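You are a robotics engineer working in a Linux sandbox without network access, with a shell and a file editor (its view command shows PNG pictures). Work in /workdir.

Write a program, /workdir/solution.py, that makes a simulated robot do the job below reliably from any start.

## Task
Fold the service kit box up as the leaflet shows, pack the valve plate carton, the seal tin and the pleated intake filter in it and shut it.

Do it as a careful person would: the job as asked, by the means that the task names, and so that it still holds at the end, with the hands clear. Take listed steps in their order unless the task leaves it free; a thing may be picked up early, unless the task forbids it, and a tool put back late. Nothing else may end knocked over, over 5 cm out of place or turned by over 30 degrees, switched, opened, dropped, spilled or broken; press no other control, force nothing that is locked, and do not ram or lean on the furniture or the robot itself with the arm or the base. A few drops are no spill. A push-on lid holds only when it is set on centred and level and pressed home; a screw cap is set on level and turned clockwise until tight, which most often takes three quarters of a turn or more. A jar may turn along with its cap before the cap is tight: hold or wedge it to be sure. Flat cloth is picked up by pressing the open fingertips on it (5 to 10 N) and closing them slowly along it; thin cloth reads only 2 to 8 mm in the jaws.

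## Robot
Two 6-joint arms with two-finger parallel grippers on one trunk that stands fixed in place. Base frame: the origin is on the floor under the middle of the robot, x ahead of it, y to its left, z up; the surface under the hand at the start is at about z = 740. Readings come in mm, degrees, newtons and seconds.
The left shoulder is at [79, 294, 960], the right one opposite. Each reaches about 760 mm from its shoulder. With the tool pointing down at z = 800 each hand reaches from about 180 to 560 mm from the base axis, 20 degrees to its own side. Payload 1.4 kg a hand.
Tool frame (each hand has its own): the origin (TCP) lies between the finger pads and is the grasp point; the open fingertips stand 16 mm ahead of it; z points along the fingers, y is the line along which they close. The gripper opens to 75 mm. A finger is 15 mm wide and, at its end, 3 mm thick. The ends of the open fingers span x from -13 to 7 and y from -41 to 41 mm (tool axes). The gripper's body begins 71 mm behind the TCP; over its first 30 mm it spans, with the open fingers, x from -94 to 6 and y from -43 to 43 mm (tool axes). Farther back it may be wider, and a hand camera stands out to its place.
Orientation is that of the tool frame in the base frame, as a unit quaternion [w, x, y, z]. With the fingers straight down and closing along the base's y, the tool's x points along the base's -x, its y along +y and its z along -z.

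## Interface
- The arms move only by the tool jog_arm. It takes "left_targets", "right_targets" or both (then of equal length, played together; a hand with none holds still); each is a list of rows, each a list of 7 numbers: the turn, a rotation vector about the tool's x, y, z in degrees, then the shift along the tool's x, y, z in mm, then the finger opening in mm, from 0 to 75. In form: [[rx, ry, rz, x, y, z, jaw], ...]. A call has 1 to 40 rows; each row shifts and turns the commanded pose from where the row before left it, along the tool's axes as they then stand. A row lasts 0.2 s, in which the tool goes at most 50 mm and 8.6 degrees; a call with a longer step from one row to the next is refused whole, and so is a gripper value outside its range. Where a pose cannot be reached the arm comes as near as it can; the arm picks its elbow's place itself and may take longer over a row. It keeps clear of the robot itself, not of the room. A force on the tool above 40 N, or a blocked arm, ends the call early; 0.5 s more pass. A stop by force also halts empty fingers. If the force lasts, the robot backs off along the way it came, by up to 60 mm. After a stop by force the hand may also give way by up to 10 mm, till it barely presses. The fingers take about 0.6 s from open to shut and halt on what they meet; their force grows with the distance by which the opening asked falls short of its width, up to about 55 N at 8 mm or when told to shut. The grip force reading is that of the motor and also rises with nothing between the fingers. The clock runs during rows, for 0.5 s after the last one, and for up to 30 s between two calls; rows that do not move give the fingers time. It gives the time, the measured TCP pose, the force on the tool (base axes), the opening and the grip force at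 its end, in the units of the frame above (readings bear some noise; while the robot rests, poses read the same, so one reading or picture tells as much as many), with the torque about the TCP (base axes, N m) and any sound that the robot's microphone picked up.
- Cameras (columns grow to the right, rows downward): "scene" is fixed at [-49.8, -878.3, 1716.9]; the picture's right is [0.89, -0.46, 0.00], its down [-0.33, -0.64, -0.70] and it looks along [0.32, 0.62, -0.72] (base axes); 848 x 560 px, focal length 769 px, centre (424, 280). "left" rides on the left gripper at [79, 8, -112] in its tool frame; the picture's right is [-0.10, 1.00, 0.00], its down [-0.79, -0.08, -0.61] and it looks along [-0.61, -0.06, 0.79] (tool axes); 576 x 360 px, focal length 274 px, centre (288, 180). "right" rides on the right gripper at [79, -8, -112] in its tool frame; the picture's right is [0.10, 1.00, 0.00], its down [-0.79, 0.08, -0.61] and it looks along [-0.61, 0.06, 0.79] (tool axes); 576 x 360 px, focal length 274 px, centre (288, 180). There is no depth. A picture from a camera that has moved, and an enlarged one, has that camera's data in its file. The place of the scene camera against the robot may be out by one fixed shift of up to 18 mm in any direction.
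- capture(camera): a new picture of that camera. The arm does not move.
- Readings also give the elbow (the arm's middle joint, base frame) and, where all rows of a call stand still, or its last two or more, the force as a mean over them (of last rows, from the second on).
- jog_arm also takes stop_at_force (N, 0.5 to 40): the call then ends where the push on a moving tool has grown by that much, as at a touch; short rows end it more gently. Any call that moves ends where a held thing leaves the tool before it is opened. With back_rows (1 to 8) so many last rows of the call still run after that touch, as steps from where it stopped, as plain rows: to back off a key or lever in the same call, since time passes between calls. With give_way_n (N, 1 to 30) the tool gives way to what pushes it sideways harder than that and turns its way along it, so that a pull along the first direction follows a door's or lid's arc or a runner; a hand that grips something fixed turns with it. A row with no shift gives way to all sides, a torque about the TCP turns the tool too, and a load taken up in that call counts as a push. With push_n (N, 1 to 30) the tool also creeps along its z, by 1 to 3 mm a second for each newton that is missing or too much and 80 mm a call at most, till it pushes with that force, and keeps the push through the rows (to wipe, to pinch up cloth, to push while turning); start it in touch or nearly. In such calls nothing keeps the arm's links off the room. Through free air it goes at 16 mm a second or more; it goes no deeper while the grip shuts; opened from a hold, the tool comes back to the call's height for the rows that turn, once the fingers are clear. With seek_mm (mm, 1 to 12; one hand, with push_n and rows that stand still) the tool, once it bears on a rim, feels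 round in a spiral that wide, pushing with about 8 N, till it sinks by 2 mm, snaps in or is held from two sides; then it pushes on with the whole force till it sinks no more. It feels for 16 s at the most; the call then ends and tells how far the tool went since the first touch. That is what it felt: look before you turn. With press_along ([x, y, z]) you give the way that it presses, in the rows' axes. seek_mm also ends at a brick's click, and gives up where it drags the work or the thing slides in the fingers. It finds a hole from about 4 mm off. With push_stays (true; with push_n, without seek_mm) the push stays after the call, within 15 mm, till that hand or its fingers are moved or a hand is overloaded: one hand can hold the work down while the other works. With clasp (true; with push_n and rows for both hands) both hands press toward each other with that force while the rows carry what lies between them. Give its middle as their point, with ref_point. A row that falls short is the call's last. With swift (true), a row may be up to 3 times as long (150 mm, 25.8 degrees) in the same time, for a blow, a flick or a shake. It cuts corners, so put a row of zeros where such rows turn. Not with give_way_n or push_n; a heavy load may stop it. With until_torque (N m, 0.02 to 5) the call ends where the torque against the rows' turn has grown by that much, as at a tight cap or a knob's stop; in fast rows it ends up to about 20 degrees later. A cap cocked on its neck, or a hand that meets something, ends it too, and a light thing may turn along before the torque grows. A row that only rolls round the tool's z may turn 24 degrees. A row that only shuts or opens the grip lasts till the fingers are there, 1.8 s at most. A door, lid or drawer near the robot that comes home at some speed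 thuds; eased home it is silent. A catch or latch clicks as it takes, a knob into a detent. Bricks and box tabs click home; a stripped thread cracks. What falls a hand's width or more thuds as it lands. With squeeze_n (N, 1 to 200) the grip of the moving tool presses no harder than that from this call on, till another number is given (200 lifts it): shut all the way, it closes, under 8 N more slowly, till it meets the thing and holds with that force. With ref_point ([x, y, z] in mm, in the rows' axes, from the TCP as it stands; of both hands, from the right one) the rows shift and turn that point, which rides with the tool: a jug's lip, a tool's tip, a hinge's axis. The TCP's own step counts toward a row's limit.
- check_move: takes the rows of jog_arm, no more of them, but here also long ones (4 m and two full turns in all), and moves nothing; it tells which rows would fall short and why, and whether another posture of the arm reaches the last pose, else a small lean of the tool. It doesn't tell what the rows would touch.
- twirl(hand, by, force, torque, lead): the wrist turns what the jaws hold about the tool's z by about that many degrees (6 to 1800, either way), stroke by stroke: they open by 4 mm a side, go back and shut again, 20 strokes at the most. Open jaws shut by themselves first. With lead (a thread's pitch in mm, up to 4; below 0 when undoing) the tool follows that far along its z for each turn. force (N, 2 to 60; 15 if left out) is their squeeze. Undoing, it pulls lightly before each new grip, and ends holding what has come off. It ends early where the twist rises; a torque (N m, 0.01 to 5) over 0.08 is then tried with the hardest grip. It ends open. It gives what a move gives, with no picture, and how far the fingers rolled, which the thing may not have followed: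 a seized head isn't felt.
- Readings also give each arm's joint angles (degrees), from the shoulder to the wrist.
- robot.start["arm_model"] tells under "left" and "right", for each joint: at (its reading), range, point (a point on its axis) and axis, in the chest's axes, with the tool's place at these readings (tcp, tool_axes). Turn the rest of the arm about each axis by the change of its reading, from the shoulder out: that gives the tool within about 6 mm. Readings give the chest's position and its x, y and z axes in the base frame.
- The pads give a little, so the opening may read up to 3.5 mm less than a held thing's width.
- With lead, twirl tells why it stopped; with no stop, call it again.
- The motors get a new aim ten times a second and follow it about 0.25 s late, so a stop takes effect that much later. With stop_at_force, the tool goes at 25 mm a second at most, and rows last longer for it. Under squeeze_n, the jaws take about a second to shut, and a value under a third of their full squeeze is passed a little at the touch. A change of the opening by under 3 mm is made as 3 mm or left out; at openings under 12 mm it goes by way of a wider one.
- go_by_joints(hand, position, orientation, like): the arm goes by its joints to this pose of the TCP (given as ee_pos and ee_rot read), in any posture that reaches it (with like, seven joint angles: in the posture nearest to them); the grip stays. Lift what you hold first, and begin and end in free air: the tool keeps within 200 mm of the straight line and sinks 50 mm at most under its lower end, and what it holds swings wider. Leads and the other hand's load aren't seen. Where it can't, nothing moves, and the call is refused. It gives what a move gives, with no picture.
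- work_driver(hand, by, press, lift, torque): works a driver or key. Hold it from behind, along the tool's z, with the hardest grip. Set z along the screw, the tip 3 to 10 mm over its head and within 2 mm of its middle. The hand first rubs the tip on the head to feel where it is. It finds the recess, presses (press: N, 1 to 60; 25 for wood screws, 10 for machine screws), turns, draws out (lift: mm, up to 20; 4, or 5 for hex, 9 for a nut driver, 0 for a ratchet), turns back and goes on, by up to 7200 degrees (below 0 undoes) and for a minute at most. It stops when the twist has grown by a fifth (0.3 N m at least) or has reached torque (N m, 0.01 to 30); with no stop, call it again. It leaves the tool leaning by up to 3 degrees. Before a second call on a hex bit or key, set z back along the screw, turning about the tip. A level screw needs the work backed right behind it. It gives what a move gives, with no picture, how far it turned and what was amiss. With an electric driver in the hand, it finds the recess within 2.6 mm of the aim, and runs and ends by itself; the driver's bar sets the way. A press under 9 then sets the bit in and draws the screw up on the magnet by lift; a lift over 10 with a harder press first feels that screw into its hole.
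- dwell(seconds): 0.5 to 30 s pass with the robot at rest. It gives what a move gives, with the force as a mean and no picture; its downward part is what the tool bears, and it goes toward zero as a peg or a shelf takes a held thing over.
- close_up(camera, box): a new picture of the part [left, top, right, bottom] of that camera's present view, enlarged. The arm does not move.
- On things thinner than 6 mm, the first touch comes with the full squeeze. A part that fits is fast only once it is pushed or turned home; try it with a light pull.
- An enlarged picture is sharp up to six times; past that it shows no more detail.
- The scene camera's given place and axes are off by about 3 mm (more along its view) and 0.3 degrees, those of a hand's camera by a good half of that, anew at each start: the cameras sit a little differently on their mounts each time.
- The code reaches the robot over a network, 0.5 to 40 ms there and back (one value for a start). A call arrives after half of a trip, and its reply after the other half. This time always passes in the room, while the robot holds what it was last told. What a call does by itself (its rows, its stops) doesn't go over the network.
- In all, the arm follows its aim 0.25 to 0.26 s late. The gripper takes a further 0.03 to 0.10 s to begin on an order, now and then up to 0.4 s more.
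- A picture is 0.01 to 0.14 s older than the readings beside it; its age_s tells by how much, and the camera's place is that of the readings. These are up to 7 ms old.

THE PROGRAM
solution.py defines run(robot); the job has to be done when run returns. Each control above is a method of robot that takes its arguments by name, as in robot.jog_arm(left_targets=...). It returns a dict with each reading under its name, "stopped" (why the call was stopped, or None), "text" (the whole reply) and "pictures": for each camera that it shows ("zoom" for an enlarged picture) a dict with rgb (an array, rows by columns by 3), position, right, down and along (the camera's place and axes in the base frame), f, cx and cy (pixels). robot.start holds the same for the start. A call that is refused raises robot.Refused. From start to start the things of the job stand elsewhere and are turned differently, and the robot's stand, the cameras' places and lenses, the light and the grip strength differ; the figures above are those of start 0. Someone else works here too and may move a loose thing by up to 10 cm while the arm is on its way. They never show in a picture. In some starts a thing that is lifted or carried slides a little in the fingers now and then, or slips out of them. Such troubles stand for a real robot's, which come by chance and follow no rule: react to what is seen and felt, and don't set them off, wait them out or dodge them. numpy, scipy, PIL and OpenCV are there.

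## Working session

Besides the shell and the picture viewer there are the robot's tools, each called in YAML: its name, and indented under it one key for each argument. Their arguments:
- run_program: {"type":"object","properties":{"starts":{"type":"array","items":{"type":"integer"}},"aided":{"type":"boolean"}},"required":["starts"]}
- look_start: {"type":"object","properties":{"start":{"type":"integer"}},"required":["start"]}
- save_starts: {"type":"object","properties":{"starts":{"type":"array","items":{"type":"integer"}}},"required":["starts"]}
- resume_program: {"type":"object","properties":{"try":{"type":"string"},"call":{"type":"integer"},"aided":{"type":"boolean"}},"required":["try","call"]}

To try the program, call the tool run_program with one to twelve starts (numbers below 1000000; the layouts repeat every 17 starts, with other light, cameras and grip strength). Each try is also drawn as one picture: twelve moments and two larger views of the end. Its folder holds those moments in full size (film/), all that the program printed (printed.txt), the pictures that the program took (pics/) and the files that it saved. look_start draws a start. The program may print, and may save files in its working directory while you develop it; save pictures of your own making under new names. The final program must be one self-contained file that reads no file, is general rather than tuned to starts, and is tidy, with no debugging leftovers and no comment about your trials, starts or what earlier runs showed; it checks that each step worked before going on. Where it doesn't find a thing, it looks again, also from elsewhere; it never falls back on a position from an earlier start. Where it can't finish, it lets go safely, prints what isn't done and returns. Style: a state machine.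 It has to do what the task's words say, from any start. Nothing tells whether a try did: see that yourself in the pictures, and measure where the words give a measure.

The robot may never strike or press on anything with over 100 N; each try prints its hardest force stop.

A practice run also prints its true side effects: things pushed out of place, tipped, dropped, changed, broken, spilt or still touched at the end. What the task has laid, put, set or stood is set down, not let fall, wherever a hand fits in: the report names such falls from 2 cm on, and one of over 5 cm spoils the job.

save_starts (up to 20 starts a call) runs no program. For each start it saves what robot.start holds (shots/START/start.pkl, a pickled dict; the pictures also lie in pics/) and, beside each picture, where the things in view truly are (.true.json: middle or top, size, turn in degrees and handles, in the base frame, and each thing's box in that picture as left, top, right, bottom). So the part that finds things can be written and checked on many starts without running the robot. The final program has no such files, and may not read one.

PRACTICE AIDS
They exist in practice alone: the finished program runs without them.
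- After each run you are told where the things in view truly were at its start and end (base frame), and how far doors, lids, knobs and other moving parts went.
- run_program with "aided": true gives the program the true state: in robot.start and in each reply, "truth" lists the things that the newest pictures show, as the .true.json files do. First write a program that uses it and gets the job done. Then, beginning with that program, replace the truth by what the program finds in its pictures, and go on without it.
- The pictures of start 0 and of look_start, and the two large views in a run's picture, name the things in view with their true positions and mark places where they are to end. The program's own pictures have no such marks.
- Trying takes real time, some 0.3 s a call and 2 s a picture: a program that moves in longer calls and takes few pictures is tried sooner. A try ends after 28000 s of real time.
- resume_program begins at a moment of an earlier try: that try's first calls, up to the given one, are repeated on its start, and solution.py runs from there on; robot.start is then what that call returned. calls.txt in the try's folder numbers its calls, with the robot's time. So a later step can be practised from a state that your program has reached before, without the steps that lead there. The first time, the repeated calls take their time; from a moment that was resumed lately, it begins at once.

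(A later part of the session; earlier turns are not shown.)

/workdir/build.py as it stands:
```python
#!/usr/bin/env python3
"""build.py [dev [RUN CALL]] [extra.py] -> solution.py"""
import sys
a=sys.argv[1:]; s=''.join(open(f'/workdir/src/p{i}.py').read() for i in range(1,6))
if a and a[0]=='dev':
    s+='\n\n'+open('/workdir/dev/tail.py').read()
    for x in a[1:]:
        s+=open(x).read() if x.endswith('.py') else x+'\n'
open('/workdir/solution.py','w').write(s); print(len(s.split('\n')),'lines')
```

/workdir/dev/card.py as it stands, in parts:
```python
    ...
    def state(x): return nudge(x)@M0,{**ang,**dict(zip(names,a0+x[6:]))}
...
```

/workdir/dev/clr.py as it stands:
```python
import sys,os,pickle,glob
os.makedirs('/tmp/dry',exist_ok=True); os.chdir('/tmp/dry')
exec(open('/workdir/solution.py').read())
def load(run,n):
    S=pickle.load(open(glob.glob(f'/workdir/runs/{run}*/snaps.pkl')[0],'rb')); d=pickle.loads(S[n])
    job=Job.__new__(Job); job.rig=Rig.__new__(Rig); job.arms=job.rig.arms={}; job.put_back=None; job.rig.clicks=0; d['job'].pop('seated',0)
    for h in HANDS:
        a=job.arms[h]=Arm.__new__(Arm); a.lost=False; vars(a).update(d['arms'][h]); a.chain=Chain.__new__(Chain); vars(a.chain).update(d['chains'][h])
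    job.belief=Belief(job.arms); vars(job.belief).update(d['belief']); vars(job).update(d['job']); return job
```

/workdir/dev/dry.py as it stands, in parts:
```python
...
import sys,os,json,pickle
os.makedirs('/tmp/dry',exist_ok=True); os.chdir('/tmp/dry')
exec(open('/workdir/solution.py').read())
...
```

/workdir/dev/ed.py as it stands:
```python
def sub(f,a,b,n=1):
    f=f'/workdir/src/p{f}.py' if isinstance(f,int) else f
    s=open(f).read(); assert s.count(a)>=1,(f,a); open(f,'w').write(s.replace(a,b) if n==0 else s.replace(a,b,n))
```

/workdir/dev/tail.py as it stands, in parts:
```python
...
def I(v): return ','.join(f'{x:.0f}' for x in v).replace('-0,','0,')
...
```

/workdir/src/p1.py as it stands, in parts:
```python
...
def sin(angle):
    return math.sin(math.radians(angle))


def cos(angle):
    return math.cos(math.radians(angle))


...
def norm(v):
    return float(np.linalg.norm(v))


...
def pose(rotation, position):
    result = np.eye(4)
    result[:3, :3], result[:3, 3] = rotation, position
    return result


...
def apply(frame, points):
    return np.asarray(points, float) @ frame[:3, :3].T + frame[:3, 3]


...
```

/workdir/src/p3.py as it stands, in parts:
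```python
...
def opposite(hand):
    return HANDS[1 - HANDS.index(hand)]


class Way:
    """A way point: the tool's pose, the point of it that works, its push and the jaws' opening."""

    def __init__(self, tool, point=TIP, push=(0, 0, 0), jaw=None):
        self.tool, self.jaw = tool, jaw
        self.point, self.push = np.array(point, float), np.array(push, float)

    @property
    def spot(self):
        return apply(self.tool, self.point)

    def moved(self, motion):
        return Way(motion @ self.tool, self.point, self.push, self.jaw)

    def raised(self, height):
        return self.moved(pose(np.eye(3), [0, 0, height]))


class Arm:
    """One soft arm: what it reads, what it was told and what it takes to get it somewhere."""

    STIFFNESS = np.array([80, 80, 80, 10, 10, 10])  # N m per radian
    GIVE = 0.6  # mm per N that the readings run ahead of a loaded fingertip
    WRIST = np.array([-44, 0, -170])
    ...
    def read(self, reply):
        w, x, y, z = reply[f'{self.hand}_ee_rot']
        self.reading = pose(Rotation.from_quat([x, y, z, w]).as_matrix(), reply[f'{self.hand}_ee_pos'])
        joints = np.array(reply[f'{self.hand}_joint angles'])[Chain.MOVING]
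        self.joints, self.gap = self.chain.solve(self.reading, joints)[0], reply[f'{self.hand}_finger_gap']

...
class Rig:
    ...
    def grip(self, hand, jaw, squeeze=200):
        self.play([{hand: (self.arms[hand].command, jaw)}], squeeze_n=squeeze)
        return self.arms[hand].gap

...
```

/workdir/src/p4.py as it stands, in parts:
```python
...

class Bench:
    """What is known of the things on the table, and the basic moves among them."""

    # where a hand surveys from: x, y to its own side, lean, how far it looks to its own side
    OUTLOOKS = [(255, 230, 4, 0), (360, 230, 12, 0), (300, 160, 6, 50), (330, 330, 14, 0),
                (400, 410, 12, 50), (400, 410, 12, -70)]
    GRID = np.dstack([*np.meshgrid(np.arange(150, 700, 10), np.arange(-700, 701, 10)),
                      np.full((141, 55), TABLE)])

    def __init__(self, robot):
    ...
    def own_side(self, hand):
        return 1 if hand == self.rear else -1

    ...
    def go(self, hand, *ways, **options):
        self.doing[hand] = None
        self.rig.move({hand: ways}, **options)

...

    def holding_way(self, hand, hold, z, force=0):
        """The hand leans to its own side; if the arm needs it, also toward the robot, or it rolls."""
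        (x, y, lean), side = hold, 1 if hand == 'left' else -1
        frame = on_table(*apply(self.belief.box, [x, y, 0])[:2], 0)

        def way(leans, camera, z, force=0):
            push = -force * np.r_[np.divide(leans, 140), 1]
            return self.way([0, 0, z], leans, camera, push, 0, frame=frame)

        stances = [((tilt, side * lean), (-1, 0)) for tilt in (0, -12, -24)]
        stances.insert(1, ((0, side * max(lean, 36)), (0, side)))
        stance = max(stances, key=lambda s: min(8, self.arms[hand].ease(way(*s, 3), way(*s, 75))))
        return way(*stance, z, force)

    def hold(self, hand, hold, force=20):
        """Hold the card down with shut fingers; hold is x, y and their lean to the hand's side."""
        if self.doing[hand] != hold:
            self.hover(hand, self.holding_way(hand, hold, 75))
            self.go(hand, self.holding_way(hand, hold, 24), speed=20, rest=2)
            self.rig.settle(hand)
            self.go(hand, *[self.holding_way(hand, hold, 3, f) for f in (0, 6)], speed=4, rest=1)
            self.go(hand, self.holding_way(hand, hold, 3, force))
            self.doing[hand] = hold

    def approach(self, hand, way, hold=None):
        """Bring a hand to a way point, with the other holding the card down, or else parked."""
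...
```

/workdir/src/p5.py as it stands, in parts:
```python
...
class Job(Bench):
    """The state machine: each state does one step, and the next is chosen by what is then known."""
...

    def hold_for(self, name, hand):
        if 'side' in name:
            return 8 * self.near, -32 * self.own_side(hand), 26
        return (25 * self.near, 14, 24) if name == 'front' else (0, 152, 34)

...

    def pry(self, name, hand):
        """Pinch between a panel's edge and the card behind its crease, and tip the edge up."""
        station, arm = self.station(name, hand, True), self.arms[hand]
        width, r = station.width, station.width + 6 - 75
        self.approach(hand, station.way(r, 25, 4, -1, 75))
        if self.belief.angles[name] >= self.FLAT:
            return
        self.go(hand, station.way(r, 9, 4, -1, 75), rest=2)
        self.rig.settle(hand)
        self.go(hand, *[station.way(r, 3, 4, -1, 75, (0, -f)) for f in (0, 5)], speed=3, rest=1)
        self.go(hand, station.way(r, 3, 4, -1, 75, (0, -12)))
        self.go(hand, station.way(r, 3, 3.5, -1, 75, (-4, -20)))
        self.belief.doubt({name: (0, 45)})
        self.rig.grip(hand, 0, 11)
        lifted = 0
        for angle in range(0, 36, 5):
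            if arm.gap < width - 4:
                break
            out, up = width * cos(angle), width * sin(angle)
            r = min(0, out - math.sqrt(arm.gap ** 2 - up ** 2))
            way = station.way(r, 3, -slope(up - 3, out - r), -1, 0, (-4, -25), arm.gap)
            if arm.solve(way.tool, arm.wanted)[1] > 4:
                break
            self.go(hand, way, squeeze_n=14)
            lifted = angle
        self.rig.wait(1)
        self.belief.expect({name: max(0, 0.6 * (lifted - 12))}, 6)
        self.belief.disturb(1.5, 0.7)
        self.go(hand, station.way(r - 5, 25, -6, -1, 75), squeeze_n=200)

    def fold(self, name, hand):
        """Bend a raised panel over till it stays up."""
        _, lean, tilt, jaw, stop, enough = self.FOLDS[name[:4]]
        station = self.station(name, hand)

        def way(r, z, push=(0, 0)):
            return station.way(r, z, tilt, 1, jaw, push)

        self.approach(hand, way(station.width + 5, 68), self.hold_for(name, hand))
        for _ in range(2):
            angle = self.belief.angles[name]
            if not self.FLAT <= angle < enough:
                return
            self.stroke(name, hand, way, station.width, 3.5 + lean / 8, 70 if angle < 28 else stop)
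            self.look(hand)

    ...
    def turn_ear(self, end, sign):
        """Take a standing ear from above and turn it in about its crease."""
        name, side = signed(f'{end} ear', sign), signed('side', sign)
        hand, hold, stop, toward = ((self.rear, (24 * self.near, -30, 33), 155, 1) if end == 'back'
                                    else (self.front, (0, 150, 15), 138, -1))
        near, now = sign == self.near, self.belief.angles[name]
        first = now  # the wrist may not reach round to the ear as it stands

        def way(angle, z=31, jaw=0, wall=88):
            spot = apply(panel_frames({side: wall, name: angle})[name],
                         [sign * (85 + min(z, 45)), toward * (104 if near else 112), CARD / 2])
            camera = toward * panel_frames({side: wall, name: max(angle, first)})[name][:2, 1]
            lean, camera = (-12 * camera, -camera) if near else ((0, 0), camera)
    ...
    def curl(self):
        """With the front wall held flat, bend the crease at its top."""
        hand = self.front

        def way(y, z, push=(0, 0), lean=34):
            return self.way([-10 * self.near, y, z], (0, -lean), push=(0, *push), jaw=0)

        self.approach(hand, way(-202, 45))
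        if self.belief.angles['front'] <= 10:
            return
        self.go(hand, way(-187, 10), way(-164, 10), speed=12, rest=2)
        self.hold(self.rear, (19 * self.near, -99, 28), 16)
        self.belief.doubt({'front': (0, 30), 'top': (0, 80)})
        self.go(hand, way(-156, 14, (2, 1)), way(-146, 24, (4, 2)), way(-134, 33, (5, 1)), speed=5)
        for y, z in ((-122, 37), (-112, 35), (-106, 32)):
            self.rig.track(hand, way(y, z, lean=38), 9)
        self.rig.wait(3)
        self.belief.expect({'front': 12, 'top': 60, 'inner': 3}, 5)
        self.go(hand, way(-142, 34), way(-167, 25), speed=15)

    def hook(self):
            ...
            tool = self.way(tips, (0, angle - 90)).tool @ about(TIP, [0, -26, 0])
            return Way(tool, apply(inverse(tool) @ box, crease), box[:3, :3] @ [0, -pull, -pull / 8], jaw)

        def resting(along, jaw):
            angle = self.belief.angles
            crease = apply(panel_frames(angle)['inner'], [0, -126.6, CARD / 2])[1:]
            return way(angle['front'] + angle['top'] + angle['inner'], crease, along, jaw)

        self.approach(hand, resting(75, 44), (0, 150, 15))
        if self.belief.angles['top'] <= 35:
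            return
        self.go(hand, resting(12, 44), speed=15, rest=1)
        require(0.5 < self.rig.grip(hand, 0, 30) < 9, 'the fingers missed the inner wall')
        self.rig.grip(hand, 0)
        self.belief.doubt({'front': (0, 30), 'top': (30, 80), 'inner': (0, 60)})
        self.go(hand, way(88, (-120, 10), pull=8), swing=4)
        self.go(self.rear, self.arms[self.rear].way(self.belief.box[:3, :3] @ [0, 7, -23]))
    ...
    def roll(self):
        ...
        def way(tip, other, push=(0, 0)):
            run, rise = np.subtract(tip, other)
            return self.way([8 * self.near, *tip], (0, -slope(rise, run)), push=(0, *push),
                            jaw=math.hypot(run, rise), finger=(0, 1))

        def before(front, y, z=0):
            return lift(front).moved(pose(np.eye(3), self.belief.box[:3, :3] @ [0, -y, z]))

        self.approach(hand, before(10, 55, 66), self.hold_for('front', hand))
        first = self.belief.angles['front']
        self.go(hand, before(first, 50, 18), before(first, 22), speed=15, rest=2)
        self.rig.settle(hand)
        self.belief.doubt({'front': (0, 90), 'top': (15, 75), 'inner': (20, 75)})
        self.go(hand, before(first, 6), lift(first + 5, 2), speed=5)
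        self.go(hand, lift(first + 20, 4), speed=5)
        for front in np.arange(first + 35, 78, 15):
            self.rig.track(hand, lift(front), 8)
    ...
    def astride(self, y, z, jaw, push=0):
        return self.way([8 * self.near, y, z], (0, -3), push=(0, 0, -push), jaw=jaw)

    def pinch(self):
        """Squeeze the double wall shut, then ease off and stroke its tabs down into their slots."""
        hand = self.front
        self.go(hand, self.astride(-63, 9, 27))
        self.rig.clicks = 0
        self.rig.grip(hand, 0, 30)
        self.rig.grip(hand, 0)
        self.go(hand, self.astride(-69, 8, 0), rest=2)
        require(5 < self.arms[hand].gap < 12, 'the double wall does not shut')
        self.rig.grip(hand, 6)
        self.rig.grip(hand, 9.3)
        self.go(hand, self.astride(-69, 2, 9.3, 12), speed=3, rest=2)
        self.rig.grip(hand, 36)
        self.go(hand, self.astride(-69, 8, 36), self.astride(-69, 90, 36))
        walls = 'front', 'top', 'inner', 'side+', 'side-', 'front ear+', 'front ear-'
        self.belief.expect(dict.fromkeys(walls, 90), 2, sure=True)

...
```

```bash
cd /workdir && cat > /tmp/e.py <<'EOF'
exec(open('dev/ed.py').read())
sub(3,'''    def raised(self, height):
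        return self.moved(pose(np.eye(3), [0, 0, height]))
''','''    def raised(self, height):
        return self.moved(pose(np.eye(3), [0, 0, height]))

    def room(self, other):
        """How far this hand is from one at another way point, or from the robot's own limit."""
        own, others = (apply(way.tool, self.BODY[:, :3]) for way in (self, other))
        apart = np.linalg.norm(own[:, None] - others, axis=2)
        return min((apart - self.BODY[:, 3:] - self.BODY[:, 3]).min(), apart[0, 0] - 160)
''')
sub(3,'''its push and the jaws' opening."""

''','''its push and the jaws' opening."""

    # the hand as balls (x, y, z, radius): its wrist, its camera and the rim of its body
    BODY = np.array([(-44, 0, -170, 45), (79, 0, -112, 25),
                     *((x, y, -90, 12) for x in (-5, -83) for y in (-45, 0, 45))])

''')
s=open('src/p4.py').read()
a=s.index("    def holding_way("); b=s.index("    def hold(self")
s=s[:a]+'''    def holding_way(self, hand, hold, z, force=0):
        side = self.own_side(hand)
        lean = np.array([self.near * hold.tilt, side * hold.lean])
        return self.way([hold.x, hold.y, z], lean, (self.near * cos(hold.roll), side * sin(hold.roll)),
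                        -force * np.r_[lean / 140, 1], 0)

'''+s[b:]
s=s.replace('''"""Hold the card down with shut fingers; hold is x, y and their lean to the hand's side."""''','''"""Hold the card down with shut fingers."""''')
s=s.replace('''class Bench:
''','''# Where shut fingers hold the card down. The hand leans to its own side and tilts toward the robot,
# and its camera rolls from the robot's side toward its own.
Hold = collections.namedtuple('Hold', 'x y lean tilt roll', defaults=(0, 0))


class Bench:
''')
open('src/p4.py','w').write(s)
s=open('src/p5.py').read()
a=s.index("    def hold_for("); b=s.index("    def pry(")
s=s[:a]+'''    def easiest_hold(self, name, hand):
        """The ease and the way of holding the bottom down clear of a hand that folds a side."""
        station, other = self.station(name, hand), opposite(hand)
        sweep = [station.way(r, z, 6, 1, 75) for r, z in ((45, 10), (20, 38), (-25, 30))]

        def ease(hold):
            way = self.holding_way(other, hold, 3)
            return min(self.arms[other].ease(way, way.raised(72)), min(map(way.room, sweep)) - 16, 8)

        holds = [Hold(8 * self.near, y * self.own_side(other), lean, tilt, roll)
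                 for y, lean in ((32, 26), (38, 35), (44, 43)) for roll in (0, 45, 90)
                 for tilt in (0, 12, -12, 24)]
        hold = max(holds, key=ease)
        return ease(hold), hold

    def easiest_side(self, names):
        def ease(name, hand):
            flat, leaning = self.station(name, hand, True), self.station(name, hand)
            ways = [flat.way(-20, z, tilt, -1, 75) for z, tilt in ((3, 4), (25, 4), (3, -22))]
            ways += [leaning.way(r, z, 6, 1, 75) for r, z in ((60, 5), (60, 65), (-20, 27))]
            return min(self.arms[hand].ease(*ways), self.easiest_hold(name, hand)[0])

        return max(itertools.product(names, (self.rear, self.front)), key=lambda pair: ease(*pair))

'''+s[b:]
open('src/p5.py','w').write(s)
sub(5,"""        self.approach(hand, way(station.width + 5, 68), self.hold_for(name, hand))
""","""        hold = self.easiest_hold(name, hand)[1] if 'side' in name else Hold(0, 152, 34)
        self.approach(hand, way(station.width + 5, 68), hold)
""")
sub(5,"(self.rear, (24 * self.near, -30, 33), 155, 1)","(self.rear, Hold(24 * self.near, -30, 33), 155, 1)")
sub(5,"(self.front, (0, 150, 15), 138, -1)","(self.front, Hold(0, 150, 15), 138, -1)")
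sub(5,"self.hold(self.rear, (19 * self.near, -99, 28), 16)","self.hold(self.rear, Hold(19 * self.near, -99, 28), 16)")
sub(5,"resting(75, 44), (0, 150, 15))","resting(75, 44), Hold(0, 150, 15))")
sub(5,"self.hold_for('front', hand))","Hold(25 * self.near, 14, 24))")
sub(5,"""        self.rig.grip(hand, 36)
        self.go(hand, self.astride(-69, 8, 36), self.astride(-69, 90, 36))
""","""        self.go(hand, self.astride(-69, 8, 9.3))
        self.rig.grip(hand, 36)
        self.go(hand, self.astride(-69, 90, 36))
""")
EOF
python /tmp/e.py && python build.py dev && cat > /tmp/t.py <<'EOF'
exec(open('/workdir/dev/clr.py').read())
import json,time
for st in range(17):
    start=pickle.load(open(f'/workdir/shots/{st}/start.pkl','rb'))
    t=[t for f in glob.glob(f'/workdir/shots/{st}/pics/*.true.json') for t in json.load(open(f))['things'] if t['name']=='service kit box'][0]
    class R: pass
    R.start=start; j=Job(R); j.belief.state[j.belief.PLACE]=*t['centre'][:2],t['yaw']
    if cos(t['yaw'])>0: j.near,j.front,j.rear=-1,'right','left'
    t0=time.time(); name,hand=j.easiest_side(['side+','side-']); o=f'{st} {I(j.belief.place)} {name} {hand} {time.time()-t0:.1f}s'
    for n in ('side+','side-'):
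        for h in (j.rear,j.front):
            e,hold=j.easiest_hold(n,h)
            flat, leaning = j.station(n, h, True), j.station(n, h)
            ways = [flat.way(-20, z, tilt, -1, 75) for z, tilt in ((3, 4), (25, 4), (3, -22))]+[leaning.way(r, z, 6, 1, 75) for r, z in ((60, 5), (60, 65), (-20, 27))]
            o+=f' |{"*" if (n,h)==(name,hand) else ""}{j.arms[h].ease(*ways):.0f},{e:.0f}'+(f' [{I(hold[1:])}]' if (n,h)==(name,hand) else '')
    print(o)
EOF
python /tmp/t.py
```

```text
1845 lines
0 354,42,173 side- right 0.4s |-8,8 |-5,8 |*14,8 [-38,35,0,0] |21,8
1 353,-59,165 side- right 0.5s |-8,8 |-1,8 |*25,8 [-38,35,0,0] |-39,8
2 328,17,-162 side- right 0.5s |-8,8 |-10,8 |*12,8 [-38,35,0,0] |25,8
3 418,14,-178 side+ right 0.5s |*21,8 [-32,26,0,0] |24,8 |-50,8 |-34,8
4 529,46,-164 side+ left 1.0s |-57,8 |*5,8 [38,35,24,0] |-155,8 |-86,8
5 403,43,177 side+ right 0.4s |*17,8 [-32,26,0,0] |18,8 |-49,8 |1,8
6 384,-87,168 side+ left 0.5s |7,8 |*13,8 [32,26,0,0] |25,8 |-76,8
7 354,-6,158 side- right 0.5s |-5,8 |5,8 |*25,8 [-38,35,0,0] |-27,8
8 467,-16,166 side+ right 0.6s |*19,8 [-32,26,0,0] |7,8 |-57,8 |-98,8
9 318,-4,164 side- right 0.5s |-14,8 |-8,8 |*25,8 [-38,35,0,0] |19,8
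10 280,-128,-179 side- right 0.6s |-13,8 |-15,8 |*25,8 [-38,35,-12,0] |-14,8
11 397,-147,-31 side+ right 0.9s |-116,8 |*25,8 [38,35,12,0] |-46,8 |14,8
12 389,83,180 side+ right 0.4s |*10,8 [-32,26,0,0] |10,8 |-64,8 |20,8
13 315,-67,-6 side+ right 0.5s |5,8 |*25,8 [38,35,0,0] |-8,8 |-8,8
14 420,-27,-153 side+ right 0.6s |*21,8 [-32,26,0,0] |25,8 |-54,8 |-5,8
15 455,34,154 side+ right 0.7s |*19,8 [-32,26,0,0] |15,8 |-51,8 |-80,8
16 459,-34,-178 side+ right 0.5s |*18,8 [-32,26,0,0] |10,8 |-61,8 |-84,8
```

```bash
cd /workdir && (python dev/dry.py 0,2,4,6,8,10,12,14,16 > /tmp/d1.txt 2>&1 & cd /workdir; sed 's#/tmp/dry#/tmp/dry2#g' dev/dry.py > /tmp/dry2.py; python /tmp/dry2.py 1,3,5,7,9,11,13,15 > /tmp/d2.txt 2>&1; wait); cat /tmp/d1.txt /tmp/d2.txt | grep -v "^   \[" | cut -c1-260
```

```text
== 0 end: calls 458 clock 699.6000000000164 states 27
   fold wing+ right: r plate 8 ; shut: r J4 1
== 2 end: calls 471 clock 728.5000000000205 states 28
   fold side- right: l plate 0 ; move_aside filter: l plate 3 ; fold wing+ right: r plate 8 ; pack tin: l plate -13 ; shut: r J4 1
== 4 end: calls 453 clock 695.1000000000158 states 27
   turn_ear front 1: l J6 1 ; fold wing+ right: r plate 8 ; shut: r J4 1
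== 6 end: calls 466 clock 707.6000000000176 states 28
   turn_ear front 1: l J6 1 ; fold wing+ right: r plate 8 ; shut: r J4 1
== 8 end: calls 467 clock 715.3000000000185 states 28
   turn_ear front 1: l J6 1 ; fold wing+ right: r plate 8 ; shut: r J4 1
== 10 end: calls 472 clock 728.0000000000201 states 28
   fold side- right: l plate 7 ; drag side- right: l plate 7 ; fold wing+ right: r plate 8 ; shut: r J4 1
== 12 end: calls 467 clock 714.7000000000187 states 28
   turn_ear front 1: l J6 1 ; fold wing+ right: r plate 8 ; shut: r J4 1
== 14 end: calls 453 clock 700.9000000000168 states 27
   turn_ear front 1: l J6 1 ; fold wing+ right: r plate 8 ; shut: r J4 1
== 16 end: calls 453 clock 695.1000000000158 states 27
   turn_ear front 1: l J6 1 ; fold wing+ right: r plate 8 ; pack carton: r J4 1 ; pack carton: r J3 21 ; shut: r J4 1
== 1 end: calls 471 clock 714.9000000000188 states 28
   fold wing+ right: r plate 8 ; shut: r J4 1
== 3 end: calls 466 clock 710.0000000000177 states 28
   turn_ear front 1: l J6 1 ; fold wing+ right: r plate 8 ; shut: r J4 1
== 5 end: calls 453 clock 695.900000000016 states 27
   turn_ear front 1: l J6 1 ; fold wing+ right: r plate 8 ; shut: r J4 1
== 7 end: calls 457 clock 697.7000000000164 states 27
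   move_aside carton: r plate -3 ; fold wing+ right: r plate 8 ; shut: r J4 1
== 9 end: calls 458 clock 704.6000000000174 states 27
   fold wing+ right: r plate 8 ; pack tin: l plate -15 ; shut: r J4 1
== 11 end: calls 474 clock 736.2000000000219 states 28
   fold wing- left: l plate 8 ; shut: l J4 1
== 13 end: calls 473 clock 727.3000000000202 states 28
   fold wing- left: l plate 8 ; shut: l J4 1
== 15 end: calls 453 clock 699.5000000000167 states 27
   turn_ear front 1: l J6 1 ; fold wing+ right: r plate 8 ; shut: r J4 1
```

```bash
cd /workdir && python build.py dev "STOP=lambda j,name: len(Dev.troubles)>3 or Dev.states>42"
```

```text
1846 lines
```

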